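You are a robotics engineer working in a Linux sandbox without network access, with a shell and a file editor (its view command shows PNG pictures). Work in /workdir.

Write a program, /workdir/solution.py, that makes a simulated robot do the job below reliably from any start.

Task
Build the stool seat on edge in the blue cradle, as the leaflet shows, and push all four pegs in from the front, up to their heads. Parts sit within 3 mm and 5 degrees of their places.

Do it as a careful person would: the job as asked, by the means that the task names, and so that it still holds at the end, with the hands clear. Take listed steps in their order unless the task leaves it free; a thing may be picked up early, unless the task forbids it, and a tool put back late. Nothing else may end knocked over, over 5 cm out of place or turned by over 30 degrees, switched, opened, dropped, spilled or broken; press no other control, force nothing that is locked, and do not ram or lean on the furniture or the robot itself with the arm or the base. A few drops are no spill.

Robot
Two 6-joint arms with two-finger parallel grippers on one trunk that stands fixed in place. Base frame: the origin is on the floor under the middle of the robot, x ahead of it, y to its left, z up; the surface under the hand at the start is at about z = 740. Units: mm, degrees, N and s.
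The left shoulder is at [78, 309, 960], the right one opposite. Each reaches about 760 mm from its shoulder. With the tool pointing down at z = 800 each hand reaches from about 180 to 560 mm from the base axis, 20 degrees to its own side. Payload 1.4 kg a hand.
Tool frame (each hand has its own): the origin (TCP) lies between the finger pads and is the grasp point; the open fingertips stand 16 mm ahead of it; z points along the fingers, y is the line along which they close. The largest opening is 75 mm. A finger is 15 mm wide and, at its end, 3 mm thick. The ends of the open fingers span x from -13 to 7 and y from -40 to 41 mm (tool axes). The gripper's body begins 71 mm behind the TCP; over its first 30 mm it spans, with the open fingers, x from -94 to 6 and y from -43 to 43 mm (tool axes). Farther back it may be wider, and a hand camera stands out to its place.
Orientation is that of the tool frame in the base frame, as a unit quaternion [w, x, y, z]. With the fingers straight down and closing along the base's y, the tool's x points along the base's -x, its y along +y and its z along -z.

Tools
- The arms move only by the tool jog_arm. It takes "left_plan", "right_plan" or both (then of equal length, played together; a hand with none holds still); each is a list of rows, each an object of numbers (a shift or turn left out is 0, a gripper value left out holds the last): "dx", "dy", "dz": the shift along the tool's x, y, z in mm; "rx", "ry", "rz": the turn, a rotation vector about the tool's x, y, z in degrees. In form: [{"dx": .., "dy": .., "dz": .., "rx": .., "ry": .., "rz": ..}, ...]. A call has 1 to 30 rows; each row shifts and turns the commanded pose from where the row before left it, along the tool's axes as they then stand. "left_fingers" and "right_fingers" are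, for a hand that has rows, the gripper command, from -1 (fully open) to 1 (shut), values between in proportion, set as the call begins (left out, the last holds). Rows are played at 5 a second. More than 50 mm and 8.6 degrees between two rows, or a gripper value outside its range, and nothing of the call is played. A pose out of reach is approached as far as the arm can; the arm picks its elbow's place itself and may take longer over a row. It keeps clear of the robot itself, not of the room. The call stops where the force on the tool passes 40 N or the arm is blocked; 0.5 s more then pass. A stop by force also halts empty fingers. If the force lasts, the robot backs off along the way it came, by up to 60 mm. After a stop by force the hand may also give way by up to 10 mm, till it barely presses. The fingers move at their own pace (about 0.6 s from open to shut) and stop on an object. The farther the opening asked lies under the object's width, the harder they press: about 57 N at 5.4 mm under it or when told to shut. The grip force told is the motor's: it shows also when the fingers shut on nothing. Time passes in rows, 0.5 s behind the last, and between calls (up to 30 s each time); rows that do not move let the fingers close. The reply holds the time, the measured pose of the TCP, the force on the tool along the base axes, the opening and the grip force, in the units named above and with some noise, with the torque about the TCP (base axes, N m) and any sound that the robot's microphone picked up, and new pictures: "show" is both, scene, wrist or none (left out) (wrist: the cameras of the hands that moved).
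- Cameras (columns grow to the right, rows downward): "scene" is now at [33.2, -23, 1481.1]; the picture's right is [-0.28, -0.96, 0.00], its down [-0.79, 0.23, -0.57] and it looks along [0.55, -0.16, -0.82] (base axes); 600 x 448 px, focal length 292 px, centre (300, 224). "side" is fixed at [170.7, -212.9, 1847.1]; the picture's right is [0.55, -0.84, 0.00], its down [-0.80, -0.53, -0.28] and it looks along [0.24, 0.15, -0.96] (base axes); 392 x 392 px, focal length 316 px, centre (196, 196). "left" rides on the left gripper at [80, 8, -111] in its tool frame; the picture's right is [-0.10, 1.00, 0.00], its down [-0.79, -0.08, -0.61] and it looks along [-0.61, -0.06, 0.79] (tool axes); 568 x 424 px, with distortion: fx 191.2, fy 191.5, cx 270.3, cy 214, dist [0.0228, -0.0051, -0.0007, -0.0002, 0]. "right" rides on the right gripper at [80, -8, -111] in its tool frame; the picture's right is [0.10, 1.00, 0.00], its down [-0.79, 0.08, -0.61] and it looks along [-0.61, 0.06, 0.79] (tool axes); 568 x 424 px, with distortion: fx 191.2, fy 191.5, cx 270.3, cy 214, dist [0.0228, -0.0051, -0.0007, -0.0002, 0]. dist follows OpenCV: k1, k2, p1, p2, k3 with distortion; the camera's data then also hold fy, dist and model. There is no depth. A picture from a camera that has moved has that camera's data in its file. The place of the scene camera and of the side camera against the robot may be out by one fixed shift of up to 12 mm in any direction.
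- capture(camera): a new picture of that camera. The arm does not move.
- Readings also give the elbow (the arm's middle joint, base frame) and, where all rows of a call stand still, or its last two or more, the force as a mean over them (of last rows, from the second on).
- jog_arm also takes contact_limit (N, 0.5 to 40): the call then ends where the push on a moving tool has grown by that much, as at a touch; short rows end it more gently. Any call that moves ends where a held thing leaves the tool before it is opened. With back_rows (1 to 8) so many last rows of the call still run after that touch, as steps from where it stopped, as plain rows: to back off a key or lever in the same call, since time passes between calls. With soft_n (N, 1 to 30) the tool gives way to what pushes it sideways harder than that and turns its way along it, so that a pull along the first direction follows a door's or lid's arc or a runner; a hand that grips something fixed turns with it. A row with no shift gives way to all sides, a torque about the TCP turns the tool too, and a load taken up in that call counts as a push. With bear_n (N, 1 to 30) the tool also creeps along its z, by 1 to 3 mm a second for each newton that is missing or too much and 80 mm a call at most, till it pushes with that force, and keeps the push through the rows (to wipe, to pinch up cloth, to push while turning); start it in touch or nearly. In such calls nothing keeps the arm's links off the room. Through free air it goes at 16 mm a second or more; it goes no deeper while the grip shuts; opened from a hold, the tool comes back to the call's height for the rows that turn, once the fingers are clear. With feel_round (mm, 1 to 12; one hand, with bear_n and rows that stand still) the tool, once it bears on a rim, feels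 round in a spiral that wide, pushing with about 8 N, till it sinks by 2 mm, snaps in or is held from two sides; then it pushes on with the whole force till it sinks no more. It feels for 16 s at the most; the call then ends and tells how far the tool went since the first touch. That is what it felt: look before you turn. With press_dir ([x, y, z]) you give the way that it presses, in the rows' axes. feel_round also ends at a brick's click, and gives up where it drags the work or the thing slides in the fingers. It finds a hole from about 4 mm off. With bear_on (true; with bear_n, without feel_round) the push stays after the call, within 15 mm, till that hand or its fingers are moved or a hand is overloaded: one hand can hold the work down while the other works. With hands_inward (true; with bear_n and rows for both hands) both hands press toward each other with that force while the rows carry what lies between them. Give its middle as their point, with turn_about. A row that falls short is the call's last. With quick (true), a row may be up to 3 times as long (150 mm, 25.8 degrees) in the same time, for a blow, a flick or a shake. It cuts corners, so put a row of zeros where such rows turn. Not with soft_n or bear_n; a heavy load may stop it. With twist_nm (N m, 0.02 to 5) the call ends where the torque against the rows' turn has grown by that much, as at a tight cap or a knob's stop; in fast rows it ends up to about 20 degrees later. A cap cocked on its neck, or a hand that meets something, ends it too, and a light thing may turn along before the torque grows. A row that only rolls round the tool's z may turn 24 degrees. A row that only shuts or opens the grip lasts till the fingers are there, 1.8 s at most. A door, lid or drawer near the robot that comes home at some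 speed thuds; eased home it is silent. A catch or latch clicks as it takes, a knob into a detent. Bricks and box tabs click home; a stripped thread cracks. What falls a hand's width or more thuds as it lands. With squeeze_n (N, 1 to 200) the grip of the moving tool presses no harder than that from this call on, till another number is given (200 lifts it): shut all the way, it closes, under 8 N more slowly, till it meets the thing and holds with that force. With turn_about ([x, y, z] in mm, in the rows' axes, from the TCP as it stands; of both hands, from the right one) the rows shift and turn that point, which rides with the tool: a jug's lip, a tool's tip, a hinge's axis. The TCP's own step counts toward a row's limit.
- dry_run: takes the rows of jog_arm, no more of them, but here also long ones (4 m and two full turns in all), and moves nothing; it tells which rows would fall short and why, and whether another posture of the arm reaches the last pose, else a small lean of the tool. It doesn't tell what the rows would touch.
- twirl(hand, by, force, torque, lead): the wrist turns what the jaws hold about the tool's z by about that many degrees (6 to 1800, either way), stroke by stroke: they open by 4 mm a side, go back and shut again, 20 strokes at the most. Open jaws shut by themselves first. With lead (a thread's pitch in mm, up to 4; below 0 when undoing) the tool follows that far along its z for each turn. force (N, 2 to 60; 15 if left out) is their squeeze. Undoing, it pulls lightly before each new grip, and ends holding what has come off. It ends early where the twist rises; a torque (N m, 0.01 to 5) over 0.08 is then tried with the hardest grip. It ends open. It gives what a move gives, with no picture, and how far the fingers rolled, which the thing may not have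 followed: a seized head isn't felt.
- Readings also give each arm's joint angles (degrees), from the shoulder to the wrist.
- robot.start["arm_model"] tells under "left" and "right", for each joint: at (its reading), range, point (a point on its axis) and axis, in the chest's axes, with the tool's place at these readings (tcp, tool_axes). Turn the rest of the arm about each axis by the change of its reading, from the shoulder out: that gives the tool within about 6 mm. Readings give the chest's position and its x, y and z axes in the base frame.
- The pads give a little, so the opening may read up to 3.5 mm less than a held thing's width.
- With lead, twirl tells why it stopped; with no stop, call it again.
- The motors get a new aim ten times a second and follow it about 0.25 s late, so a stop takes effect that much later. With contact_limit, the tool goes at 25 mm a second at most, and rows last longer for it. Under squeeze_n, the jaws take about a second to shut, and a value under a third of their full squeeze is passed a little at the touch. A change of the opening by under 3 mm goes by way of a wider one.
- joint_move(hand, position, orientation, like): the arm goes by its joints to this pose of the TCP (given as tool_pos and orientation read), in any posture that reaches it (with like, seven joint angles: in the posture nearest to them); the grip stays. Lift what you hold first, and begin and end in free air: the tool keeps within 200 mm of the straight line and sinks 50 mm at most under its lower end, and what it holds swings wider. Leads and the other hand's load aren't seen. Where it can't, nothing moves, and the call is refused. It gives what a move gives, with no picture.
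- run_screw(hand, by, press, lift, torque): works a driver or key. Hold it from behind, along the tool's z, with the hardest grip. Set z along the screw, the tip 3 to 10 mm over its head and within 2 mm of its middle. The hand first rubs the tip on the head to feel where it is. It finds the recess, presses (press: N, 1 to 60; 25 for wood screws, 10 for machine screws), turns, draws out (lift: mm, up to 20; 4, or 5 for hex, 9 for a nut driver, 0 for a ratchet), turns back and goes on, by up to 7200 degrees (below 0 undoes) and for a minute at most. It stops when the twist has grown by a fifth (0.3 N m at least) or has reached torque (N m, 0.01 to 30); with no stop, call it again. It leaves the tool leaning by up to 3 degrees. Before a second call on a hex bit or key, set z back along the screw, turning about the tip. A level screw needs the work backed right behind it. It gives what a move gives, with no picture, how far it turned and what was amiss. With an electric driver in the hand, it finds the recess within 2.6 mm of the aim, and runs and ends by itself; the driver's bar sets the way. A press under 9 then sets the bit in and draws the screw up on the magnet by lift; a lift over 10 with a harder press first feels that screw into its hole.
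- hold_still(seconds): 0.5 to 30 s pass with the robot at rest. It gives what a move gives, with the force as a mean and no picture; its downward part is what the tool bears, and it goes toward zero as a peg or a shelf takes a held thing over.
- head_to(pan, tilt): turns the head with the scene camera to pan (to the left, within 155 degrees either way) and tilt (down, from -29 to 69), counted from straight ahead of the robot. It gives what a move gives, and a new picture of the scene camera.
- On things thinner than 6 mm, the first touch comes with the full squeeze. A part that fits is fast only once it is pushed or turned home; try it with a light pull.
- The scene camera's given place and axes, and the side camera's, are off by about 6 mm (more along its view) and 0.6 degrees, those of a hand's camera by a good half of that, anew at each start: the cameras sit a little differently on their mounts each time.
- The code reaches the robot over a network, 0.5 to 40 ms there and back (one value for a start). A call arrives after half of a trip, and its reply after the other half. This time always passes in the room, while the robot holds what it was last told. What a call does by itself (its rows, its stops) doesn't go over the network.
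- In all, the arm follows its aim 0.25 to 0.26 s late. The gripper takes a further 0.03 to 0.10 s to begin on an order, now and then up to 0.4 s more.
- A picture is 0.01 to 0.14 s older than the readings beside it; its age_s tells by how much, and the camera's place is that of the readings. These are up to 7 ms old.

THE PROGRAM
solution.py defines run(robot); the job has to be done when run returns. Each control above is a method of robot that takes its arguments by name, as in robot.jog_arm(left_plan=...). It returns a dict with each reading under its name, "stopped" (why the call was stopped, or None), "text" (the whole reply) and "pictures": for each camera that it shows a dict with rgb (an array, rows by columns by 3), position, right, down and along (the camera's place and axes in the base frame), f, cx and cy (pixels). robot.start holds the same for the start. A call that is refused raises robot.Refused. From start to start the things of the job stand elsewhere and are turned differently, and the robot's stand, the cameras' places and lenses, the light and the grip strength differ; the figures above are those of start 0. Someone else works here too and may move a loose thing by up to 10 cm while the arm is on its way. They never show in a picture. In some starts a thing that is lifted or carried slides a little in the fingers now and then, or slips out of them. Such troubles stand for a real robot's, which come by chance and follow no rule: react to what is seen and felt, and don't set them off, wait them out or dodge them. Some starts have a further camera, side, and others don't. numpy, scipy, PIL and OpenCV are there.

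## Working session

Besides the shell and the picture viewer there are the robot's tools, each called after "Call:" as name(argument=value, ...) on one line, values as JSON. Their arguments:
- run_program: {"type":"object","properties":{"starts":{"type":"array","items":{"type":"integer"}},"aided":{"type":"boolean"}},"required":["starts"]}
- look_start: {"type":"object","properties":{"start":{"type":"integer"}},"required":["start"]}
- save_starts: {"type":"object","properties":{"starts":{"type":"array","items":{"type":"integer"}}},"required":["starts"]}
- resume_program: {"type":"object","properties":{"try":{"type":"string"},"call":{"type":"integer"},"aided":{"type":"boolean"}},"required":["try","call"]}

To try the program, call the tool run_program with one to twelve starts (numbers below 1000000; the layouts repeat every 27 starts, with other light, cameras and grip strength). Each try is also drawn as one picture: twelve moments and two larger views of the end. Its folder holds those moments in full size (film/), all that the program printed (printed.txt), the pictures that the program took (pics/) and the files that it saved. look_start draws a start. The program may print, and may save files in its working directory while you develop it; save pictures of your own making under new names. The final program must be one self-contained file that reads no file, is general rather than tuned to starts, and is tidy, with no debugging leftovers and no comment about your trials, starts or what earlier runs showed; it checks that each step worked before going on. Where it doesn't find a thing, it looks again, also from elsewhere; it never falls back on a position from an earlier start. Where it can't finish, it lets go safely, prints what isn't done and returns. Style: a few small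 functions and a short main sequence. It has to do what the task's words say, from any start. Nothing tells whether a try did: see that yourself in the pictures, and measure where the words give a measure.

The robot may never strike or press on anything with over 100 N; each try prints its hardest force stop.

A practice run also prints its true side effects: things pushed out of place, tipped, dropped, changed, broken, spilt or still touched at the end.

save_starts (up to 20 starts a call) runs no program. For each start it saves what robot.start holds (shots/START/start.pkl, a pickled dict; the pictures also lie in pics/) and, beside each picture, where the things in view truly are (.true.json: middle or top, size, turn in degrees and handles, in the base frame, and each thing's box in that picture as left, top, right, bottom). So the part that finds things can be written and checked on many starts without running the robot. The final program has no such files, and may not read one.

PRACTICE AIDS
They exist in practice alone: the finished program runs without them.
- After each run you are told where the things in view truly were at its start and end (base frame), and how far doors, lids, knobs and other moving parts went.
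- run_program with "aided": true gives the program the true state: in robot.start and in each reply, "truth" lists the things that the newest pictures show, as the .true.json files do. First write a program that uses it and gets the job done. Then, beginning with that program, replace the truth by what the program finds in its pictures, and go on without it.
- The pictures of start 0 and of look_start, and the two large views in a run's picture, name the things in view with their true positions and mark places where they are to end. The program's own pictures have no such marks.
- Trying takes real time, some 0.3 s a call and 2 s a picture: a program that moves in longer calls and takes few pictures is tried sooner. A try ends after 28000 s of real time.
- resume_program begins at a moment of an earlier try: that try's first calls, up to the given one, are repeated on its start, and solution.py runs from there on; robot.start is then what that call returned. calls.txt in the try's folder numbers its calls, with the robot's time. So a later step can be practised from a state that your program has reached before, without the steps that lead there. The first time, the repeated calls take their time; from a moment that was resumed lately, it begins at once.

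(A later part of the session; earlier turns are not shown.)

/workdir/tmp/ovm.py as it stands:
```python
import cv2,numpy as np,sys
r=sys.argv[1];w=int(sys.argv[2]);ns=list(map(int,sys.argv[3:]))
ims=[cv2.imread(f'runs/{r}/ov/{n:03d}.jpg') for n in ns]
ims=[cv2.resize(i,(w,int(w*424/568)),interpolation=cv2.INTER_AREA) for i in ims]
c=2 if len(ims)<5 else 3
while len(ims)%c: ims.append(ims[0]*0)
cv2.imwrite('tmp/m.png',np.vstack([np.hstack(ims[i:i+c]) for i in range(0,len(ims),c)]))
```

Call:
run_program(starts=[250,251,252,253,254,255,256,257,258,259,260,261], aided=false)

```text
start 250: the program ran to its end; ended at 1568 s after 517 calls; force stops 0; side effects: none; picture: runs/065_start250/film.png
truly, at the start (base frame, mm): seat slat middle [406.0, 293.0, 859.0], turned -89.0 degrees; seat slat middle [486.0, 294.0, 859.0], turned -89.0 degrees; seat slat middle [566.0, 295.0, 859.0], turned -89.0 degrees; mortised rail middle [491.0, -450.0, 755.0], turned 175.0 degrees; square peg middle [438.0, 184.0, 756.0], turned -89.0 degrees; square peg middle [435.0, -220.0, 756.0], turned -89.0 degrees; mortised rail middle [565.0, -349.0, 764.0], turned -168.0 degrees; square peg middle [537.0, 185.0, 756.0], turned -89.0 degrees; square peg middle [535.0, -218.0, 756.0], turned -89.0 degrees; parts board middle [485.0, -284.0, 744.0], turned -89.0 degrees; parts board middle [486.0, 249.0, 759.0], turned -89.0 degrees
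truly, at the end (base frame, mm): seat slat middle [508.0, 52.0, 884.0], turned -90.0 degrees; seat slat middle [508.0, -21.0, 884.0], turned -90.0 degrees; seat slat middle [508.0, -92.0, 884.0], turned -90.0 degrees; mortised rail middle [508.0, -20.0, 789.0], turned -90.0 degrees; square peg middle [496.0, 51.0, 789.0], turned -90.0 degrees; square peg middle [496.0, -93.0, 789.0], turned -90.0 degrees; mortised rail middle [508.0, -20.0, 979.0], turned -90.0 degrees; square peg middle [496.0, 51.0, 979.0], turned -88.0 degrees; square peg middle [496.0, -92.0, 979.0], turned -90.0 degrees; parts board middle [485.0, 249.0, 759.0], turned -89.0 degrees; parts board middle [485.0, -284.0, 744.0], turned -89.0 degrees
survey 4 p0.33 p0.41 p0.45 p0.61 r0.52 r0.61 s0.56 s0.62 s0.69
bottom rail: the part is not to be seen in the hand
bottom rail: the part is not to be seen in the hand
bottom rail: the part is not to be seen in the hand
survey 5 p0.40 p0.54 p0.60 p0.60 r0.60 r0.67 s0.44 s0.45 s0.66
br 0.4; ls 1.0; ms 1.2; rs -0.6; tr 0.2; lptr 7.4; lptr -0.0; rptr 7.0; rptr -0.2; lpbr 5.7; left peg of the bottom rail: the part does not go home
lpbr 1.7; survey 5 p0.58
rpbr 5.5; rpbr -0.1; review 1.9 1.3 0.1 0.8; last check: a peg has come loose
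lptr 0.0; review 0.4 1.0 0.6 0.6; The seat is built and all four pegs are home.

start 251: the program ran to its end; ended at 1268 s after 479 calls; force stops 0; side effects: none; picture: runs/065_start251/film.png
truly, at the start (base frame, mm): seat slat middle [452.0, 339.0, 859.0], turned -91.0 degrees; seat slat middle [532.0, 337.0, 859.0], turned -91.0 degrees; seat slat middle [612.0, 335.0, 859.0], turned -91.0 degrees; mortised rail middle [517.0, -303.0, 764.0], turned -3.0 degrees; square peg middle [479.0, 228.0, 756.0], turned -91.0 degrees; square peg middle [472.0, -230.0, 756.0], turned -93.0 degrees; mortised rail middle [470.0, -407.0, 763.0], turned 153.0 degrees; square peg middle [579.0, 226.0, 756.0], turned -91.0 degrees; square peg middle [572.0, -236.0, 756.0], turned -93.0 degrees; seat cradle middle [507.0, -20.0, 770.0], turned -90.0 degrees; parts board middle [518.0, -298.0, 744.0], turned -93.0 degrees; parts board middle [530.0, 292.0, 759.0], turned -91.0 degrees
truly, at the end (base frame, mm): seat slat middle [508.0, 52.0, 884.0], turned -90.0 degrees; seat slat middle [508.0, -20.0, 884.0], turned -90.0 degrees; seat slat middle [509.0, -92.0, 884.0], turned -90.0 degrees; mortised rail middle [508.0, -20.0, 979.0], turned 90.0 degrees; square peg middle [496.0, -93.0, 789.0], turned -89.0 degrees; square peg middle [496.0, 52.0, 979.0], turned -90.0 degrees; mortised rail middle [508.0, -20.0, 789.0], turned -90.0 degrees; square peg middle [496.0, 52.0, 789.0], turned -90.0 degrees; square peg middle [497.0, -92.0, 979.0], turned -90.0 degrees; parts board middle [518.0, -298.0, 744.0], turned -93.0 degrees; parts board middle [529.0, 292.0, 759.0], turned -91.0 degrees
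survey 4 p0.50 p0.50 p0.50 p0.61 r0.67 r0.71 s0.62 s0.63 s0.68
br 0.4; ls 1.4; ms 0.9; rs 1.3; tr -1.0; lptr 3.6; lptr -0.5; rptr 3.8; rptr -0.8; lpbr 7.7; lpbr 0.8; rpbr 5.6; rpbr -0.0; review 0.4 1.9 0.5 0.5; last check: a peg has come loose
rptr 1.0; review 0.5 0.6 -0.0 1.2; The seat is built and all four pegs are home.

start 252: the program ran to its end; ended at 1331 s after 498 calls; force stops 0; side effects: none; picture: runs/065_start252/film.png
truly, at the start (base frame, mm): seat slat middle [460.0, 287.0, 859.0], turned -95.0 degrees; seat slat middle [539.0, 280.0, 859.0], turned -95.0 degrees; seat slat middle [619.0, 273.0, 859.0], turned -95.0 degrees; mortised rail middle [507.0, -342.0, 764.0], turned 0.0 degrees; square peg middle [481.0, 174.0, 756.0], turned -95.0 degrees; square peg middle [458.0, -272.0, 756.0], turned -90.0 degrees; mortised rail middle [508.0, -410.0, 764.0], turned 0.0 degrees; square peg middle [580.0, 166.0, 756.0], turned -95.0 degrees; square peg middle [558.0, -272.0, 756.0], turned -90.0 degrees; parts board middle [507.0, -337.0, 744.0], turned -90.0 degrees; parts board middle [536.0, 235.0, 759.0], turned -95.0 degrees
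truly, at the end (base frame, mm): seat slat middle [558.0, 2.0, 884.0], turned -90.0 degrees; seat slat middle [558.0, -70.0, 884.0], turned -90.0 degrees; seat slat middle [558.0, -142.0, 884.0], turned -90.0 degrees; mortised rail middle [558.0, -69.0, 789.0], turned 90.0 degrees; square peg middle [546.0, 3.0, 789.0], turned -90.0 degrees; square peg middle [546.0, -142.0, 979.0], turned -90.0 degrees; mortised rail middle [558.0, -70.0, 979.0], turned 90.0 degrees; square peg middle [546.0, -142.0, 789.0], turned -90.0 degrees; square peg middle [546.0, 3.0, 979.0], turned -90.0 degrees; parts board middle [507.0, -337.0, 744.0], turned -90.0 degrees; parts board middle [535.0, 235.0, 759.0], turned -95.0 degrees
survey 3 p0.44 p0.50 p0.66 p0.74 r0.71 r0.76 s0.46 s0.49 s0.64
br -0.0; ls 1.9; ms 1.5; rs 0.4; tr -0.8; lptr 7.6; lptr 1.0; right peg of the top rail: the part did not go in
rptr 7.2; rptr 0.9; survey 3 p0.47 p0.64
lpbr 4.2; lpbr 0.9; right peg of the bottom rail: the part is not where it was
survey 5 p0.53
rpbr 4.1; rpbr 0.8; review 0.4 1.0 0.1 0.8; The seat is built and all four pegs are home.

start 253: the program ran to its end; ended at 1080 s after 404 calls; force stops 0; side effects: none; picture: runs/065_start253/film.png
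truly, at the start (base frame, mm): seat slat middle [437.0, 259.0, 859.0], turned -85.0 degrees; seat slat middle [517.0, 267.0, 859.0], turned -85.0 degrees; seat slat middle [596.0, 274.0, 859.0], turned -85.0 degrees; mortised rail middle [529.0, -359.0, 764.0], turned 7.0 degrees; square peg middle [478.0, 153.0, 756.0], turned -85.0 degrees; square peg middle [471.0, -296.0, 756.0], turned -83.0 degrees; mortised rail middle [524.0, -484.0, 762.0], turned 36.0 degrees; square peg middle [577.0, 162.0, 756.0], turned -85.0 degrees; square peg middle [570.0, -284.0, 756.0], turned -83.0 degrees; parts board middle [528.0, -354.0, 744.0], turned -83.0 degrees; parts board middle [521.0, 222.0, 759.0], turned -85.0 degrees
truly, at the end (base frame, mm): seat slat middle [558.0, 2.0, 884.0], turned -90.0 degrees; seat slat middle [558.0, -70.0, 884.0], turned -90.0 degrees; seat slat middle [558.0, -142.0, 884.0], turned -90.0 degrees; mortised rail middle [558.0, -70.0, 789.0], turned 90.0 degrees; square peg middle [546.0, -141.0, 979.0], turned -90.0 degrees; square peg middle [546.0, -142.0, 789.0], turned -90.0 degrees; mortised rail middle [558.0, -70.0, 979.0], turned 90.0 degrees; square peg middle [546.0, 2.0, 789.0], turned -90.0 degrees; square peg middle [546.0, 3.0, 979.0], turned -91.0 degrees; parts board middle [528.0, -354.0, 744.0], turned -83.0 degrees; parts board middle [521.0, 222.0, 759.0], turned -84.0 degrees
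survey 3 p0.49 p0.52 p0.59 p0.69 r0.64 r0.68 s0.38 s0.62 s0.65
br -0.2; ls 0.0; ms 1.0; rs 0.5; tr 0.9; lptr 5.0; lptr -0.3; rptr 5.1; rptr 0.2; lpbr 5.3; lpbr 1.0; rpbr 4.7; rpbr 0.6; review 0.9 -0.0 -0.1 0.1; The seat is built and all four pegs are home.

start 254: the program ran to its end; ended at 1076 s after 399 calls; force stops 0; side effects: none; picture: runs/065_start254/film.png
truly, at the start (base frame, mm): seat slat middle [415.0, 395.0, 859.0], turned -95.0 degrees; seat slat middle [495.0, 387.0, 859.0], turned -95.0 degrees; seat slat middle [574.0, 380.0, 859.0], turned -95.0 degrees; mortised rail middle [445.0, -253.0, 764.0], turned -7.0 degrees; square peg middle [435.0, 282.0, 756.0], turned -95.0 degrees; square peg middle [464.0, -194.0, 756.0], turned -92.0 degrees; mortised rail middle [499.0, -354.0, 764.0], turned -169.0 degrees; square peg middle [535.0, 273.0, 756.0], turned -95.0 degrees; square peg middle [564.0, -197.0, 756.0], turned -92.0 degrees; seat cradle middle [507.0, 30.0, 770.0], turned -90.0 degrees; parts board middle [490.0, 342.0, 759.0], turned -95.0 degrees; parts board middle [512.0, -261.0, 744.0], turned -92.0 degrees
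truly, at the end (base frame, mm): seat slat middle [509.0, 102.0, 884.0], turned -90.0 degrees; seat slat middle [509.0, 30.0, 884.0], turned -90.0 degrees; seat slat middle [509.0, -42.0, 884.0], turned -90.0 degrees; mortised rail middle [509.0, 30.0, 789.0], turned 90.0 degrees; square peg middle [497.0, -42.0, 789.0], turned -88.0 degrees; square peg middle [497.0, 103.0, 789.0], turned -91.0 degrees; mortised rail middle [509.0, 30.0, 979.0], turned -90.0 degrees; square peg middle [497.0, 102.0, 979.0], turned -90.0 degrees; square peg middle [497.0, -41.0, 979.0], turned -90.0 degrees; parts board middle [490.0, 342.0, 759.0], turned -95.0 degrees; parts board middle [512.0, -261.0, 744.0], turned -92.0 degrees
survey 3 p0.51 p0.52 p0.62 p0.72 r0.62 r0.67 s0.52 s0.66 s0.67
br -0.1; ls 1.9; ms 1.0; rs 1.5; tr -0.9; lptr 6.7; lptr 0.6; rptr 4.1; rptr 0.6; lpbr 5.2; lpbr 0.6; rpbr 4.7; rpbr -0.1; review 0.5 0.5 0.7 0.9; The seat is built and all four pegs are home.

start 255: the program ran to its end; ended at 1358 s after 494 calls; force stops 0; side effects: none; picture: runs/065_start255/film.png
truly, at the start (base frame, mm): seat slat middle [460.0, 340.0, 859.0], turned -98.0 degrees; seat slat middle [539.0, 330.0, 859.0], turned -98.0 degrees; seat slat middle [618.0, 319.0, 859.0], turned -98.0 degrees; mortised rail middle [521.0, -333.0, 764.0], turned -13.0 degrees; square peg middle [475.0, 227.0, 756.0], turned -98.0 degrees; square peg middle [429.0, -219.0, 756.0], turned -92.0 degrees; mortised rail middle [554.0, -498.0, 755.0], turned 9.0 degrees; square peg middle [574.0, 214.0, 756.0], turned -98.0 degrees; square peg middle [529.0, -223.0, 756.0], turned -92.0 degrees; parts board middle [476.0, -286.0, 744.0], turned -92.0 degrees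; parts board middle [533.0, 285.0, 759.0], turned -98.0 degrees
truly, at the end (base frame, mm): seat slat middle [508.0, 52.0, 884.0], turned -90.0 degrees; seat slat middle [508.0, -20.0, 884.0], turned -90.0 degrees; seat slat middle [508.0, -92.0, 884.0], turned -90.0 degrees; mortised rail middle [508.0, -20.0, 789.0], turned 90.0 degrees; square peg middle [496.0, 52.0, 789.0], turned -90.0 degrees; square peg middle [496.0, -91.0, 979.0], turned -90.0 degrees; mortised rail middle [508.0, -19.0, 979.0], turned 90.0 degrees; square peg middle [496.0, -92.0, 789.0], turned -90.0 degrees; square peg middle [496.0, 53.0, 979.0], turned -90.0 degrees; parts board middle [533.0, 285.0, 759.0], turned -98.0 degrees; parts board middle [476.0, -286.0, 744.0], turned -92.0 degrees
survey 3 p0.38 p0.45 p0.45 p0.62 r0.60 r0.69 s0.49 s0.63 s0.68
br 0.4; ls 0.5; ms 0.8; rs -0.1; tr -0.4; left peg of the top rail: the part is not where it was
survey 3 p0.42 p0.49 p0.53 p0.61
lptr 4.4; lptr 0.4; rptr 6.9; rptr 0.4; lpbr 5.5; lpbr 1.3; right peg of the bottom rail: the part is not where it was
survey 5 p0.40
rpbr 5.6; rpbr 0.6; review 1.1 0.5 0.2 2.7; last check: a peg has come loose
rpbr 0.5; review 0.6 1.2 0.2 0.2; The seat is built and all four pegs are home.

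start 256: the program ran to its end; ended at 1066 s after 395 calls; force stops 0; side effects: none; picture: runs/065_start256/film.png
truly, at the start (base frame, mm): seat slat middle [415.0, 301.0, 859.0], turned -79.0 degrees; seat slat middle [494.0, 316.0, 859.0], turned -79.0 degrees; seat slat middle [573.0, 331.0, 859.0], turned -79.0 degrees; mortised rail middle [456.0, -292.0, 764.0], turned -171.0 degrees; square peg middle [466.0, 198.0, 756.0], turned -79.0 degrees; square peg middle [454.0, -231.0, 756.0], turned -86.0 degrees; mortised rail middle [450.0, -407.0, 763.0], turned 156.0 degrees; square peg middle [564.0, 217.0, 756.0], turned -79.0 degrees; square peg middle [553.0, -224.0, 756.0], turned -86.0 degrees; seat cradle middle [507.0, -20.0, 770.0], turned -90.0 degrees; parts board middle [507.0, -292.0, 744.0], turned -86.0 degrees; parts board middle [502.0, 271.0, 759.0], turned -79.0 degrees
truly, at the end (base frame, mm): seat slat middle [508.0, 52.0, 884.0], turned -91.0 degrees; seat slat middle [508.0, -20.0, 884.0], turned -90.0 degrees; seat slat middle [508.0, -92.0, 884.0], turned -90.0 degrees; mortised rail middle [508.0, -20.0, 979.0], turned -90.0 degrees; square peg middle [496.0, 52.0, 789.0], turned -90.0 degrees; square peg middle [496.0, -92.0, 789.0], turned -90.0 degrees; mortised rail middle [508.0, -20.0, 789.0], turned -90.0 degrees; square peg middle [496.0, 52.0, 979.0], turned -90.0 degrees; square peg middle [496.0, -92.0, 979.0], turned -88.0 degrees; parts board middle [507.0, -292.0, 744.0], turned -86.0 degrees; parts board middle [502.0, 271.0, 759.0], turned -79.0 degrees
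survey 3 p0.37 p0.37 p0.49 p0.70 r0.61 r0.73 s0.45 s0.65 s0.74
br 2.0; ls 2.4; ms 1.8; rs 0.1; tr -0.4; lptr 4.7; lptr -0.9; rptr 3.6; rptr 0.9; lpbr 4.7; lpbr 0.6; rpbr 4.5; rpbr 1.2; review 0.1 1.2 0.2 0.5; The seat is built and all four pegs are home.

start 257: the program ran to its end; ended at 1236 s after 468 calls; force stops 0; side effects: none; picture: runs/065_start257/film.png
truly, at the start (base frame, mm): seat slat middle [420.0, 298.0, 859.0], turned -99.0 degrees; seat slat middle [499.0, 285.0, 859.0], turned -99.0 degrees; seat slat middle [578.0, 273.0, 859.0], turned -99.0 degrees; mortised rail middle [424.0, -463.0, 764.0], turned -13.0 degrees; square peg middle [433.0, 184.0, 756.0], turned -99.0 degrees; square peg middle [448.0, -322.0, 756.0], turned -103.0 degrees; mortised rail middle [424.0, -277.0, 764.0], turned -16.0 degrees; square peg middle [532.0, 169.0, 756.0], turned -99.0 degrees; square peg middle [545.0, -345.0, 756.0], turned -103.0 degrees; seat cradle middle [507.0, -70.0, 770.0], turned -90.0 degrees; parts board middle [481.0, -396.0, 744.0], turned -103.0 degrees; parts board middle [492.0, 241.0, 759.0], turned -99.0 degrees
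truly, at the end (base frame, mm): seat slat middle [507.0, 2.0, 884.0], turned -90.0 degrees; seat slat middle [508.0, -70.0, 884.0], turned -90.0 degrees; seat slat middle [508.0, -141.0, 884.0], turned -90.0 degrees; mortised rail middle [508.0, -70.0, 979.0], turned 90.0 degrees; square peg middle [496.0, -142.0, 789.0], turned -89.0 degrees; square peg middle [496.0, -142.0, 979.0], turned -90.0 degrees; mortised rail middle [507.0, -70.0, 789.0], turned 90.0 degrees; square peg middle [495.0, 2.0, 789.0], turned -90.0 degrees; square peg middle [496.0, 2.0, 979.0], turned -90.0 degrees; parts board middle [481.0, -396.0, 744.0], turned -103.0 degrees; parts board middle [491.0, 241.0, 759.0], turned -99.0 degrees
survey 3 p0.46 p0.56 p0.58 p0.71 r0.68 r0.80 s0.43 s0.51 s0.52
br 2.2; br 0.4; ls 1.8; ms 1.7; rs -1.6; tr 0.3; lptr 5.7; lptr -0.2; rptr 9.6; rptr 0.5; lpbr 6.5; lpbr 0.9; rpbr 6.1; rpbr 0.2; review 10.8 1.3 0.1 0.5; last check: a peg has come loose
lptr -0.2; review 0.2 1.1 0.4 1.1; The seat is built and all four pegs are home.

start 258: the program ran to its end; ended at 1147 s after 410 calls; force stops 0; side effects: none; picture: runs/065_start258/film.png
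truly, at the start (base frame, mm): seat slat middle [424.0, 406.0, 859.0], turned -90.0 degrees; seat slat middle [504.0, 405.0, 859.0], turned -90.0 degrees; seat slat middle [584.0, 405.0, 859.0], turned -90.0 degrees; mortised rail middle [497.0, -232.0, 764.0], turned -19.0 degrees; square peg middle [454.0, 296.0, 756.0], turned -90.0 degrees; square peg middle [472.0, -150.0, 756.0], turned -109.0 degrees; mortised rail middle [563.0, -388.0, 752.0], turned 2.0 degrees; square peg middle [554.0, 295.0, 756.0], turned -90.0 degrees; square peg middle [567.0, -182.0, 756.0], turned -109.0 degrees; parts board middle [498.0, -227.0, 744.0], turned -109.0 degrees; parts board middle [504.0, 360.0, 759.0], turned -90.0 degrees
truly, at the end (base frame, mm): seat slat middle [508.0, 151.0, 884.0], turned -90.0 degrees; seat slat middle [508.0, 79.0, 884.0], turned -90.0 degrees; seat slat middle [508.0, 7.0, 884.0], turned -90.0 degrees; mortised rail middle [508.0, 79.0, 789.0], turned 90.0 degrees; square peg middle [496.0, 7.0, 789.0], turned -90.0 degrees; square peg middle [496.0, 152.0, 979.0], turned -90.0 degrees; mortised rail middle [508.0, 79.0, 979.0], turned 90.0 degrees; square peg middle [496.0, 151.0, 789.0], turned -90.0 degrees; square peg middle [496.0, 7.0, 979.0], turned -90.0 degrees; parts board middle [503.0, 360.0, 759.0], turned -90.0 degrees; parts board middle [498.0, -227.0, 744.0], turned -109.0 degrees
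survey 5 p0.44 p0.46 p0.47 p0.56 r0.58 r0.69 s0.61 s0.66 s0.66
br -0.1; ls 0.5; ms 1.0; rs 0.6; tr -0.9; lptr 10.3; lptr 0.6; rptr 3.6; rptr -0.2; lpbr 4.9; lpbr 0.2; rpbr 5.4; rpbr 0.7; review 1.0 1.3 0.3 0.7; The seat is built and all four pegs are home.

start 259: the program ran to its end; ended at 1098 s after 421 calls; force stops 0; side effects: none; picture: runs/065_start259/film.png
truly, at the start (base frame, mm): seat slat middle [391.0, 277.0, 859.0], turned -86.0 degrees; seat slat middle [471.0, 283.0, 859.0], turned -86.0 degrees; seat slat middle [551.0, 289.0, 859.0], turned -86.0 degrees; mortised rail middle [594.0, -362.0, 764.0], turned -14.0 degrees; square peg middle [429.0, 170.0, 756.0], turned -86.0 degrees; square peg middle [460.0, -294.0, 756.0], turned -90.0 degrees; mortised rail middle [430.0, -450.0, 764.0], turned -178.0 degrees; square peg middle [529.0, 177.0, 756.0], turned -86.0 degrees; square peg middle [560.0, -294.0, 756.0], turned -90.0 degrees; parts board middle [474.0, 238.0, 759.0], turned -86.0 degrees; parts board middle [509.0, -359.0, 744.0], turned -90.0 degrees
truly, at the end (base frame, mm): seat slat middle [508.0, 2.0, 884.0], turned -90.0 degrees; seat slat middle [508.0, -70.0, 884.0], turned -90.0 degrees; seat slat middle [508.0, -142.0, 884.0], turned -90.0 degrees; mortised rail middle [508.0, -70.0, 979.0], turned 90.0 degrees; square peg middle [496.0, 3.0, 979.0], turned -90.0 degrees; square peg middle [496.0, -142.0, 789.0], turned -90.0 degrees; mortised rail middle [508.0, -70.0, 789.0], turned -90.0 degrees; square peg middle [496.0, 2.0, 789.0], turned -90.0 degrees; square peg middle [496.0, -141.0, 979.0], turned -90.0 degrees; parts board middle [509.0, -359.0, 744.0], turned -90.0 degrees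; parts board middle [474.0, 238.0, 759.0], turned -86.0 degrees
survey 3 p0.41 p0.44 p0.51 p0.69 r0.59 r0.67 s0.53 s0.57 s0.67
br 0.5; ls 0.5; ms -0.3; rs -0.2; tr 0.5; lptr 8.5; lptr 0.0; rptr 4.0; rptr 0.1; lpbr 4.4; lpbr 1.0; rpbr 5.3; rpbr 0.8; review 0.4 1.7 0.7 0.4; The seat is built and all four pegs are home.

start 260: the program ran to its end; ended at 1023 s after 390 calls; force stops 0; side effects: none; picture: runs/065_start260/film.png
truly, at the start (base frame, mm): seat slat middle [415.0, 297.0, 859.0], turned -75.0 degrees; seat slat middle [492.0, 318.0, 859.0], turned -75.0 degrees; seat slat middle [570.0, 339.0, 859.0], turned -75.0 degrees; mortised rail middle [452.0, -278.0, 764.0], turned -173.0 degrees; square peg middle [473.0, 199.0, 756.0], turned -75.0 degrees; square peg middle [457.0, -226.0, 756.0], turned -91.0 degrees; mortised rail middle [545.0, -405.0, 763.0], turned -31.0 degrees; square peg middle [569.0, 225.0, 756.0], turned -75.0 degrees; square peg middle [557.0, -228.0, 756.0], turned -91.0 degrees; parts board middle [505.0, -292.0, 744.0], turned -91.0 degrees; parts board middle [504.0, 275.0, 759.0], turned -75.0 degrees
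truly, at the end (base frame, mm): seat slat middle [508.0, 52.0, 884.0], turned -90.0 degrees; seat slat middle [508.0, -20.0, 884.0], turned -90.0 degrees; seat slat middle [508.0, -92.0, 884.0], turned -90.0 degrees; mortised rail middle [508.0, -20.0, 979.0], turned -90.0 degrees; square peg middle [496.0, 52.0, 979.0], turned -90.0 degrees; square peg middle [496.0, -92.0, 789.0], turned -90.0 degrees; mortised rail middle [508.0, -20.0, 789.0], turned 90.0 degrees; square peg middle [496.0, 52.0, 789.0], turned -90.0 degrees; square peg middle [496.0, -92.0, 979.0], turned -90.0 degrees; parts board middle [503.0, 274.0, 759.0], turned -75.0 degrees; parts board middle [505.0, -292.0, 744.0], turned -91.0 degrees
survey 3 p0.40 p0.48 p0.49 p0.54 r0.71 r0.76 s0.51 s0.56 s0.68
br -0.5; ls -0.2; ms 0.7; rs 0.8; tr 1.9; lptr 3.6; lptr -0.1; rptr 3.6; rptr 0.6; lpbr 3.6; lpbr 0.9; rpbr 4.5; rpbr 0.7; review 1.3 0.5 -0.2 0.1; The seat is built and all four pegs are home.

start 261: the program ran to its end; ended at 1073 s after 396 calls; force stops 0; side effects: none; picture: runs/065_start261/film.png
truly, at the start (base frame, mm): seat slat middle [430.0, 323.0, 859.0], turned -100.0 degrees; seat slat middle [509.0, 309.0, 859.0], turned -100.0 degrees; seat slat middle [587.0, 294.0, 859.0], turned -100.0 degrees; mortised rail middle [521.0, -300.0, 764.0], turned 1.0 degrees; square peg middle [440.0, 210.0, 756.0], turned -100.0 degrees; square peg middle [471.0, -231.0, 756.0], turned -89.0 degrees; mortised rail middle [506.0, -437.0, 762.0], turned -64.0 degrees; square peg middle [538.0, 191.0, 756.0], turned -100.0 degrees; square peg middle [571.0, -230.0, 756.0], turned -89.0 degrees; parts board middle [521.0, -295.0, 744.0], turned -89.0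 degrees; parts board middle [500.0, 265.0, 759.0], turned -100.0 degrees
truly, at the end (base frame, mm): seat slat middle [508.0, 53.0, 884.0], turned -90.0 degrees; seat slat middle [508.0, -20.0, 884.0], turned -90.0 degrees; seat slat middle [508.0, -91.0, 884.0], turned -91.0 degrees; mortised rail middle [508.0, -19.0, 979.0], turned 90.0 degrees; square peg middle [496.0, -92.0, 789.0], turned -88.0 degrees; square peg middle [496.0, 53.0, 979.0], turned -90.0 degrees; mortised rail middle [508.0, -20.0, 789.0], turned 90.0 degrees; square peg middle [496.0, 53.0, 789.0], turned -90.0 degrees; square peg middle [496.0, -91.0, 979.0], turned -90.0 degrees; parts board middle [499.0, 264.0, 759.0], turned -100.0 degrees; parts board middle [521.0, -295.0, 744.0], turned -89.0 degrees
survey 3 p0.48 p0.49 p0.54 p0.65 r0.53 r0.68 s0.52 s0.67 s0.70
br -0.1; ls 1.6; ms 2.0; rs 0.6; tr -0.2; lptr 3.9; lptr 0.0; rptr 3.6; rptr 0.2; lpbr 9.0; lpbr 0.2; rpbr 4.1; rpbr 0.7; review 0.5 0.3 -0.1 0.3; The seat is built and all four pegs are home.
```

```bash
cd /workdir; awk '/^## left slat/{exit} {print}' runs/065_start250/fits.txt | grep -vE "^  call|^     [lr] e=|^  File|^    [a-z(\^~]" | cut -c1-150 | sed -n '14,90p'
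```

```text
SNAP call 25
pick 0.7 right [ 553.37 -354.83  761.52] [   0.      0.      5.   -107.28  107.28   33.83]
12 fixed q0.61 w193 [ 2.  -1.8 -2.6 -0.   0.   0.3]
12 part q0.94 w172 [ 0.7  3.5 -0.6  0.1  0.5  0.1]
sight True 0.58 [ 554.08 -351.3   760.91] [0.75 0.33 0.95 0.95 0.22 0.06]
13 fixed q0.62 w149 [ 4.7 -1.  -0.4 -0.   0.7  0.3]
13 part q0.89 w198 [ 1.1  2.3  0.6  0.2 -0.3  0.2]
sight True 0.47 [ 555.18 -349.04  761.51] [0.66 0.28 0.55 0.8  0.16 0.05]
14 fixed q0.63 w94 [ 2.   0.1  0.6 -0.2  0.2  0.1]
14 part q0.83 w189 [ 0.3  0.3  1.3  0.4 -0.1 -0. ]
sight True 0.39 [ 555.45 -348.76  762.8 ] [0.66 0.23 0.31 0.48 0.1  0.04]
miss [-0.8 -0.9 -1.1  0.6 -0.1 -0.3]
15 fixed q0.69 w181 [-0.7 -1.  -2.6  0.1  0.1  0. ]
15 held q0.84 w184 [ 0.  -0.1  0.1 -0.5  0.   0.3]
picked [ 0.6 -0.1  1.  -0.5  0.1  0.3]
effort 0 False
16 fixed q0.74 w173 [ 0.7  0.6  0.9 -0.1  0.3 -0.5]
16 fixed q0.75 w174 [ 0.   0.3 -0.1  0.1  0.1 -0.1]
16 held q0.88 w184 [-0.1  0.   0.  -0.2 -0.   0.1]
     r [-2.  -3.  46.1 -0.3  1.2 -0.7] [46.6  3.5] sway [-0.1 -0.1  0.1 -0.1]
17 fixed q0.76 w174 [ 0.8  0.2 -0.3 -0.1  0.   0.1]
17 fixed q0.77 w174 [ 0.3 -0.  -0.2 -0.  -0.   0. ]
17 held q0.88 w183 [-0.  -0.   0.  -0.1 -0.   0.1]
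     r [ 0.2 -0.1 34.3 -0.1 -0.3 -0.1] [34.5  0.4] sway [ 0.  -0.3 -0.   0. ]
18 fixed q0.78 w171 [ 0.8  0.2  0.1 -0.   0.2 -0.2]
18 fixed q0.78 w171 [ 0.2  0.1 -0.1  0.   0.  -0. ]
18 held q0.89 w183 [-0.   0.   0.  -0.1 -0.   0. ]
     r [-0.6  1.5 20.   0.4  0.3  0.2] [20.6  1.6] sway [-0.1 -0.2  0.  -0. ]
  push 20.6 0 aside 1.6 [0. 0. 0.] 
19 fixed q0.80 w170 [ 1.4 -0.5 -0.2  0.2  0.4 -0.1]
19 fixed q0.79 w173 [ 0.1  0.  -0.   0.   0.  -0. ]
19 held q0.89 w183 [-0.  0.  0. -0.  0.  0.]
     r [-0.6  1.5 15.7 -0.1 -0.1  0.4] [15.9  1.5] sway [-0.  -0.1 -0.  -0. ]
  push 15.9 0 aside 1.5 [0. 0. 0.] 
20 fixed q0.80 w170 [ 0.4  0.2  0.  -0.   0.1 -0. ]
20 fixed q0.80 w170 [ 0.3  0.  -0.2  0.   0.  -0. ]
20 held q0.89 w182 [-0.1 -0.  -0.   0.1  0.4 -0. ]
     r [-0.4  1.8 14.2 -0.9 -0.6  0.3] [15.6  1.6] sway [-0.  -0.4  0.  -0. ]
  push 15.6 1 aside 1.6 [0. 0. 0.] 
21 fixed q0.83 w164 [ 0.6  0.2 -0.1 -0.2  0.  -0.1]
21 fixed q0.83 w164 [-0.1 -0.   0.1 -0.   0.   0. ]
21 SLID q0.87 w166 [-0.5  0.  -0.3  0.   4.   0. ]
     r [-0.   2.   8.3 -3.9 -0.2  0.3] [14.3  1.2] sway [ 0.   0.1 -0.   0. ]
  push 14.3 2 aside 1.2 [0. 0. 0.] 
22 fixed q0.54 w168 [ 0.4  0.  -0.2 -0.2 -0.   0. ]
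22 fixed q0.54 w167 [-0.2 -0.   0.2 -0.  -0.   0. ]
22 SLID q0.75 w160 [-0.4  0.  -0.4  0.2  3.5 -0.1]
     r [-0.2  0.7  9.8 -3.4 -0.8  0.2] [15.   0.3] sway [0.  0.3 0.  0. ]
  push 15.0 3 aside 0.3 [0. 0. 0.] 
23 fixed q0.82 w100 [-0.1  0.5  0.  -0.2 -0.  -0.1]
23 fixed q0.82 w100 [ 0.  0. -0. -0. -0. -0.]
23 SLID q0.50 w139 [-1.8  0.4  1.5  0.6  2.8  0.9]
     r [-0.1 -0.6  9.3 -0.2 -0.  -0.4] [9.6 0.7] sway [-0. -0.  0.  0.]
!! Traceback (most recent call last):
                                        ~~~~~~~^^^^^^^^^^^^^^^^^^^^^^^^^
<run_path>.Setback: the part is not to be seen in the hand

## bottom rail None
SNAP call 57
effort 0 False
24 fixed q0.52 w99 [-0.3 -0.3 -0.4  0.1 -0.  -0. ]
24 fixed q0.52 w99 [ 0.  0. -0.  0.  0.  0.]
24 SLID q0.36 w123 [ 1.2 -0.9 -1.9 -1.9  4.4 -1.4]
     r [-0.5 -0.6 43.  -0.3  0.4  0.1] [43.5  0.7] sway [ 0. -0. -0. -0.]
!! Traceback (most recent call last):
           ~~~~~~~^^^^^^^^^^^^^^^^^^^^^^^^^
<run_path>.Setback: the part is not to be seen in the hand

## bottom rail None
SNAP call 61
effort 0 False
25 fixed q0.82 w57 [ 0.3  0.1  0.1 -0.   0.   0. ]
25 fixed q0.82 w57 [ 0. -0.  0. -0.  0.  0.]
25 SLID q0.42 w135 [ 1.8 -0.1 -2.2  0.7  2.3  2.3]
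     r [-0.1  0.8 47.9 -0.2  0.2  0.1] [48.3  0.8] sway [ 0. -0. -0.  0.]
!! Traceback (most recent call last):
           ~~~~~~~^^^^^^^^^^^^^^^^^^^^^^^^^
```

View /workdir/runs/065_start250/film.png

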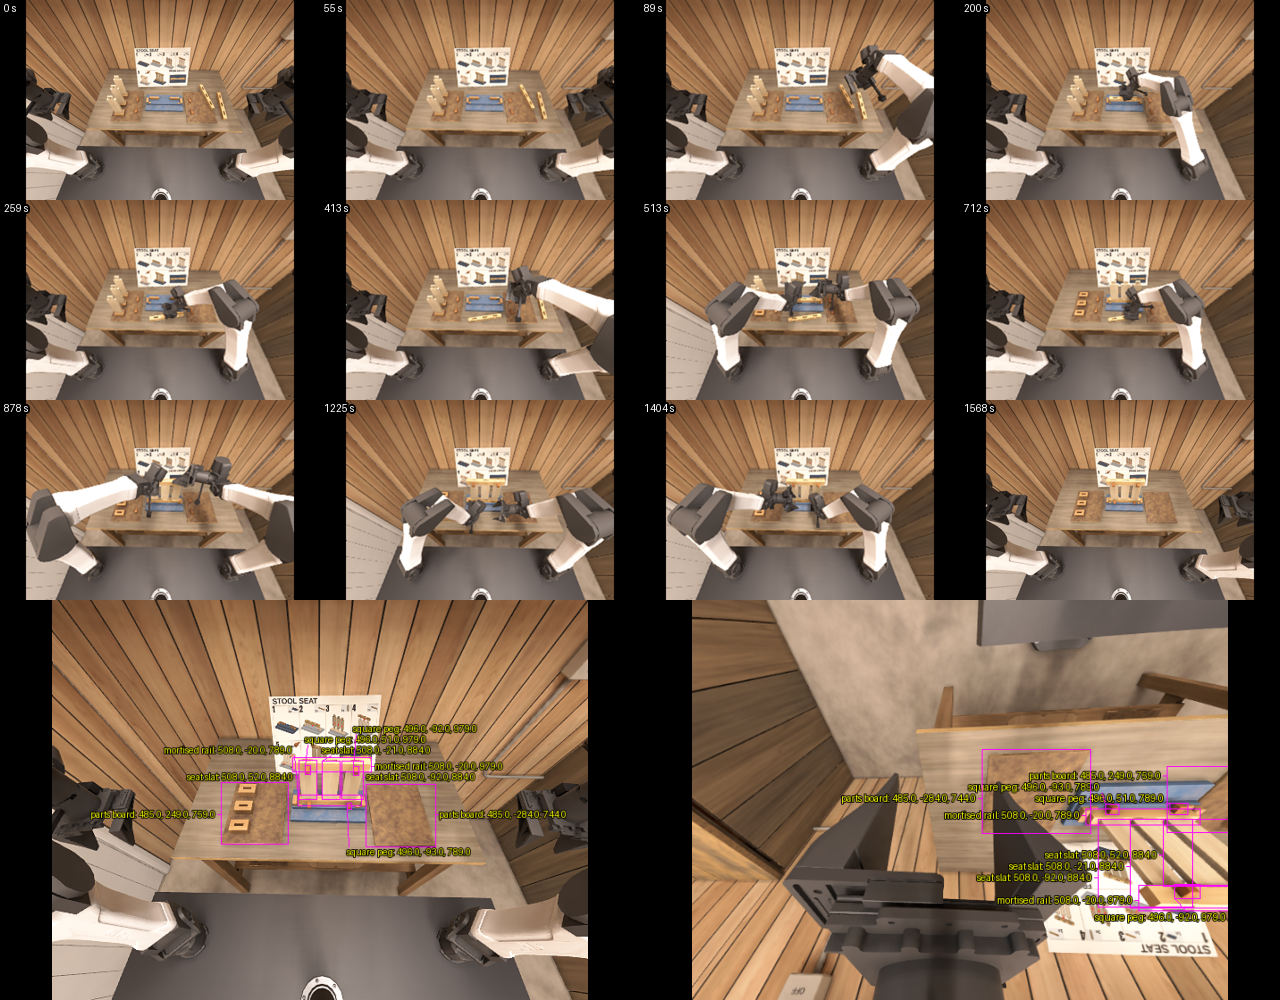

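```bash
cd /workdir; python3 tmp/ovm.py 065_start250 520 20 21 22 23 24 25
```

```text
(no output)
```

View /workdir/tmp/m.png

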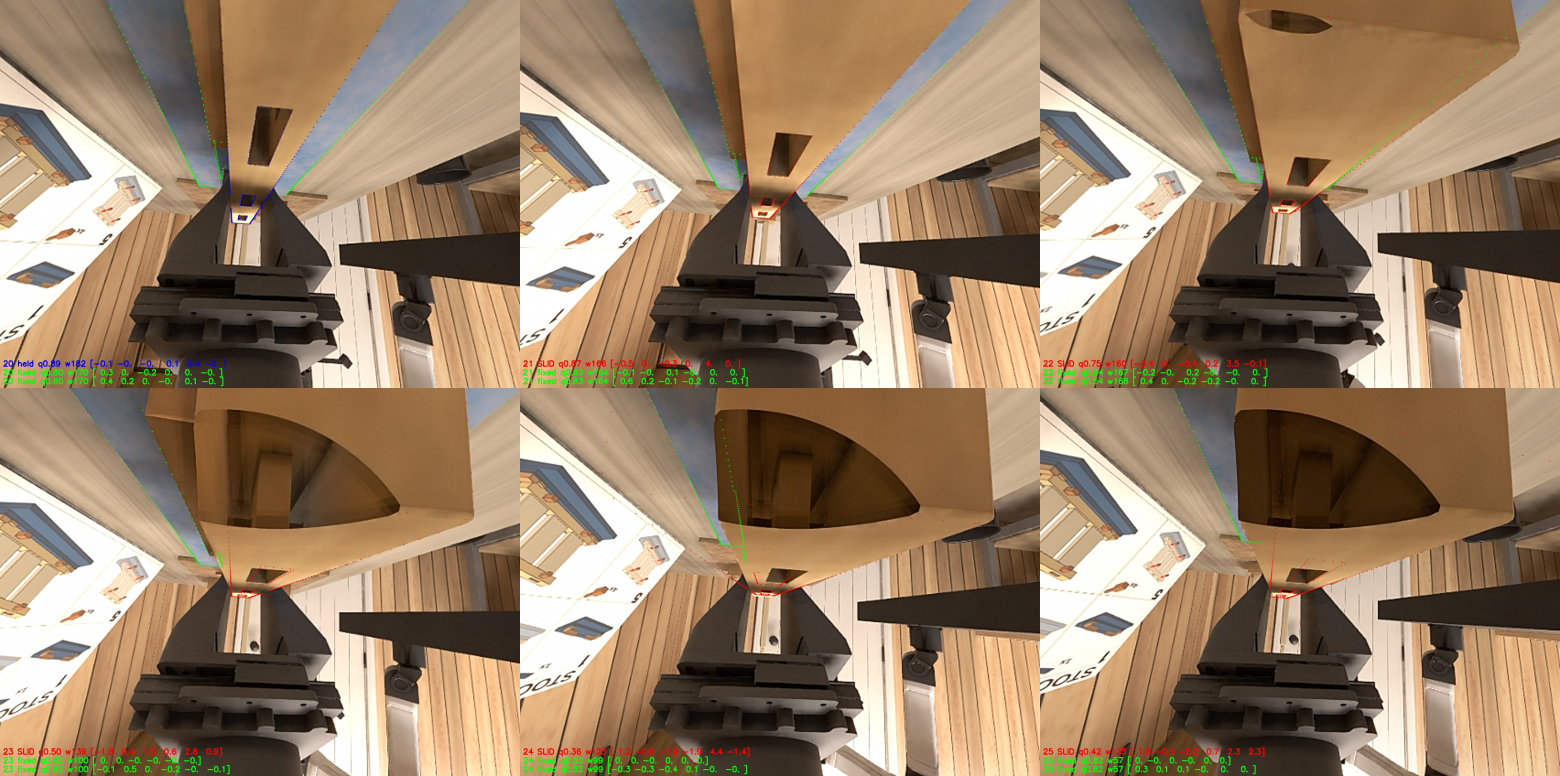

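```bash
cd /workdir; for r in runs/056_* runs/06[1235]_*; do awk -v r=$(basename $r) '/^## /{j=$2" "$3; if(j=="bottom rail") s=s" |"} /^     [lr] \[/{l=$0} /^  push/{ if (j=="bottom rail") {s=s" "$2; if($3>0){gsub(/[\[\]]/," ",l); split(l,a," "); s=s"(" a[2] "," a[3] ")"}}} END{print r, s}' $r/fits.txt; done | cut -c1-220
```

```text
056_start100  | 23.8 18.8 14.0 9.7 5.3 4.8(-0.5,2.3) 0.2
056_start101  | 20.4 13.8 12.9(-0.1,1.8) 11.2 11.8(-0.2,0.9) 2.5 -0.2
056_start102  | 19.9 11.2 5.6 1.8
056_start103  | 19.6 12.6 6.0 4.6(-0.1,1.3) 0.5
056_start104  | 19.8 11.9 4.5 0.1
056_start105  | 21.9 14.1 8.1 1.7
056_start111  | 20.8 13.7 12.5(-1.2,-0.3) 4.5 0.3
056_start117  | 22.4 17.6 12.0 7.5 6.4(0.6,0.3) 1.0
056_start138  | 20.2 12.6 11.2(0.,1.2) 2.2 -0.1
056_start97  | 18.7 11.4 4.1 3.7(0.1,1.2) -0.3
056_start98  | | 21.4 14.6 6.8 0.4
056_start99  | 22.7 15.0 6.9 1.5
061_start106  | 20.5 10.3 5.1 0.6
061_start107  | 21.3 14.5 13.3(-0.2,1.6) 11.6 11.9(0.2,1.) 10.9(0.3,0.6) 0.5
061_start108  | 22.0 15.7 6.8 4.1 -0.1
061_start109  | 22.2 18.0 12.7 4.4 -0.2
061_start110  | 22.0 16.4 13.4 12.5(-0.9,-1.2) 0.4
061_start112  | 19.9 10.6 8.3 4.9 -0.0
061_start113  | 20.2 12.7 3.8 -0.3
061_start114  | 24.7(-0.5,0.9) 7.9 6.8(-4.9,1.) 23.1 19.0 13.9 8.9 2.0 -0.3
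061_start115  | 22.1 16.6 12.8 6.5 2.5 2.1(0.1,1.5) 0.2
061_start116  | 19.2 13.1 3.3 0.7
061_start165  | | 21.0 13.9 12.2 11.7(0.6,-1.3) 10.4(0.3,-2.) 8.8 6.3 0.6
061_start192  | | 20.7 15.3 13.7 13.1(0.8,-0.4) 11.7(0.3,-1.) 0.1
062_start123  | 21.0 13.8 7.5 6.4(0.5,0.6) 2.4 3.0(-0.4,0.3) 3.0(-0.2,0.8) 3.0(0.5,1.) 3.1(0.4,0.7)
062_start124  | 22.4 13.5 2.6 0.0
062_start129  | | | | | |
062_start130  | 21.5 13.6 5.5 0.6
062_start134  | 19.1 10.8 6.8 1.3
062_start136  | 21.3 12.9 4.9 4.7(-1.,0.5) -0.0
062_start139  | 21.8 14.8 7.4 1.6
062_start141  | 21.8 14.6 6.7 2.0
062_start144  | 21.2 15.4 8.6 5.5 4.0(1.3,0.4) 1.0
062_start145  | 20.6 13.9 8.5 2.9 2.1(0.3,-0.5) 0.6
062_start219  | 20.9 15.6 14.6(0.5,1.8) 19.8 15.7 14.6(-0.,2.) 20.9 13.2 10.6 3.9 2.0
062_start246  | 19.9 12.4 5.2 1.2
063_start129  | 19.6 10.7 7.4 7.3(-2.7,0.) 19.5 12.1 3.6 1.1
065_start250  | 20.6 15.9 15.6(-0.4,1.8) 14.3(-0.,2.) 15.0(-0.2,0.7) | | | 19.3 10.4 6.5 2.1 1.7(-0.,1.6)
065_start251  | 18.5 13.8 13.5(0.3,1.8) 5.1 0.5
065_start252  | 20.9 14.5 7.0 5.3 1.8
065_start253  | 21.6 15.1 13.9(0.4,0.9) 12.2 4.8 2.7 0.3
065_start254  | 20.5 15.7 12.4 4.2 0.4
065_start255  | 23.8 17.7 10.3 5.7 4.9(-0.3,1.8) 0.4
065_start256  | 22.0 14.6 7.7 0.5
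065_start257  | 22.4 16.4 9.9 4.3 3.7(-0.,1.3) -0.3 |
065_start258  | 20.3 12.6 6.0 1.2
065_start259  | 21.9 19.0 14.5 13.2(-0.1,3.) 21.2 14.5 9.4 5.9 4.6(-0.9,1.3) -0.2
065_start260  | 26.1(0.7,1.9) 20.7 20.9(1.4,2.8) 20.9 14.1 13.2(0.4,-0.5) 10.9 0.6
065_start261  | 20.2 12.8 12.6(1.1,0.) 1.9
```

```bash
cd /workdir; f(){ grep -vE "^  call|^     [lr] e=|^  File|^    [a-z(\^~ ]*$|fixed q|near q" | cut -c1-150; }; echo 250; awk '/^## left peg of the bottom rail [0-9]/{p=1} /^## right peg of the bottom/{p=0} p' runs/065_start250/fits.txt | f | head -40; echo; echo 257; awk '/^## left peg of the top rail [0-9]/{p=1} /^## right peg of the top rail None/{p=0} /^## review/{p=1} p' runs/065_start257/fits.txt | f | head -60
```

```text
250
## left peg of the bottom rail 5.683322258986177
SNAP call 394
166 gauge q0.70 w25 [-6.5  0.   0.   0.7 -1.7 -1.4]
  gauge right 6.5 sd 0.65 [-6.5  0.3 -0.4  0.7 -1.7 -1.4] 
WIDER
167 gauge q0.73 w21 [ 5.8  0.   0.   0.1 -0.3  0.7]
  gauge right 2.2 sd 0.53 [-2.2 -0.2 -0.   0.1 -0.3  0.7] 
168 gauge q0.68 w22 [-2.4  0.   0.   0.3 -0.3 -0.8]
  gauge right 2.4 sd 0.58 [-2.4  0.2 -0.1  0.3 -0.3 -0.8] 
169 gauge q0.70 w23 [-1.9  0.   0.   0.6 -0.5 -1.1]
  gauge right 1.9 sd 0.57 [-1.9  0.3 -0.1  0.6 -0.5 -1.1] 
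170 gauge q0.72 w23 [-1.9  0.   0.   0.6 -0.7 -0.7]
  gauge right 1.9 sd 0.56 [-1.9  0.2 -0.2  0.6 -0.7 -0.7] 
171 gauge q0.65 w23 [-1.9  0.   0.   0.2 -0.7 -0.9]
  gauge right 1.9 sd 0.59 [-1.9  0.2 -0.1  0.2 -0.7 -0.9] 
172 gauge q0.68 w22 [-1.8  0.   0.   0.3 -0.8 -0.8]
  gauge right 1.8 sd 0.58 [-1.8  0.2 -0.2  0.3 -0.8 -0.8] 
!! Traceback (most recent call last):
    (press_home if joint in bench.built else insert)(bench, joint)
    raise Setback('the part does not go home')
<run_path>.Setback: the part does not go home

## left peg of the bottom rail 1.8033640258340746
SNAP call 418
174 gauge q0.70 w18 [-1.2  0.  -0.   0.2 -1.   0.5]
  gauge right 1.2 sd 1.04 [-1.2 -0.1 -0.2  0.2 -1.   0.5] 
175 gauge q0.73 w18 [ 6.3 -0.   0.   0.1 -0.5  2. ]
  gauge right 1.7 sd 1.01 [-1.7 -0.5 -0.1  0.1 -0.5  2. ] 

257
## left peg of the top rail 5.692783938543172
SNAP call 238
102 gauge q0.81 w38 [-6.4 -0.   0.  -1.5 -3.4  2.6]
  gauge left 6.4 sd 0.59 [-6.3 -0.7 -0.8 -1.5 -3.4  2.6] 
103 gauge q0.81 w32 [ 8.   0.  -0.  -1.4 -1.6  0.3]
  gauge left -0.0 sd 0.71 [ 0.  -0.1 -0.4 -1.4 -1.6  0.3] 
104 gauge q0.83 w31 [ 0.2  0.  -0.  -1.2 -1.8  1.2]
  gauge left -0.2 sd 0.69 [ 0.2 -0.3 -0.4 -1.2 -1.8  1.2] 
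## review
SNAP call 433
193 gauge q0.80 w41 [ 6.7  0.1  0.2  1.9 -0.8  2.6]
  gauge right 1.3 sd 0.62 [-1.3 -0.5  0.   1.9 -0.8  2.6] 
194 gauge q0.78 w36 [-0.5  0.1  0.1  2.1 -0.1  1. ]
  gauge right 0.5 sd 0.68 [-0.5 -0.2  0.1  2.1 -0.1  1. ] 
195 gauge q0.85 w55 [-10.8   0.   -0.1  -2.   -3.7   1. ]
  gauge left 10.8 sd 0.42 [-10.8  -0.2  -1.   -2.   -3.7   1. ] 
196 gauge q0.85 w36 [-0.1  0.  -0.1 -1.3 -1.1  0.4]
  gauge left 0.1 sd 0.62 [-0.1 -0.1 -0.3 -1.3 -1.1  0.4] 
!! Traceback (most recent call last):
    return review(bench)
    raise Setback('a peg has come loose')
<run_path>.Setback: a peg has come loose

## left peg of the top rail 10.820446804353175
SNAP call 445
198 gauge q0.82 w41 [ 0.6 -0.  -0.1  1.1 -4.4 -0.2]
  gauge right 10.2 sd 0.62 [-10.2   0.   -1.1   1.1  -4.4  -0.2] 
199 gauge q0.85 w27 [ 0.4 -0.  -0.   0.1 -1.5  1.6]
  gauge right -0.3 sd 0.98 [ 0.4 -0.4 -0.4  0.1 -1.5  1.6] 
200 gauge q0.86 w26 [ 0.2 -0.  -0.1  0.1 -1.1  2.2]
  gauge right -0.2 sd 1.0 [ 0.3 -0.5 -0.3  0.1 -1.1  2.2] 
## review
SNAP call 456
201 gauge q0.83 w36 [ 6.9 -0.   0.   1.6 -1.   3.3]
  gauge right 1.1 sd 0.58 [-1.1 -0.8 -0.2  1.6 -1.   3.3] 
202 gauge q0.77 w42 [ 6.9  0.1  0.1  2.2 -0.   1.8]
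  gauge right 1.1 sd 0.41 [-1.1 -0.4  0.1  2.2 -0.   1.8] 
203 gauge q0.85 w44 [-0.2 -0.  -0.  -0.5 -1.6  0.2]
  gauge left 0.2 sd 0.58 [-0.2 -0.  -0.4 -0.5 -1.6  0.2] 
204 gauge q0.91 w30 [ 7.6  0.   0.  -0.7 -1.  -0.4]
  gauge left 0.4 sd 0.73 [-0.4  0.1 -0.2 -0.7 -1.  -0.4] 
```

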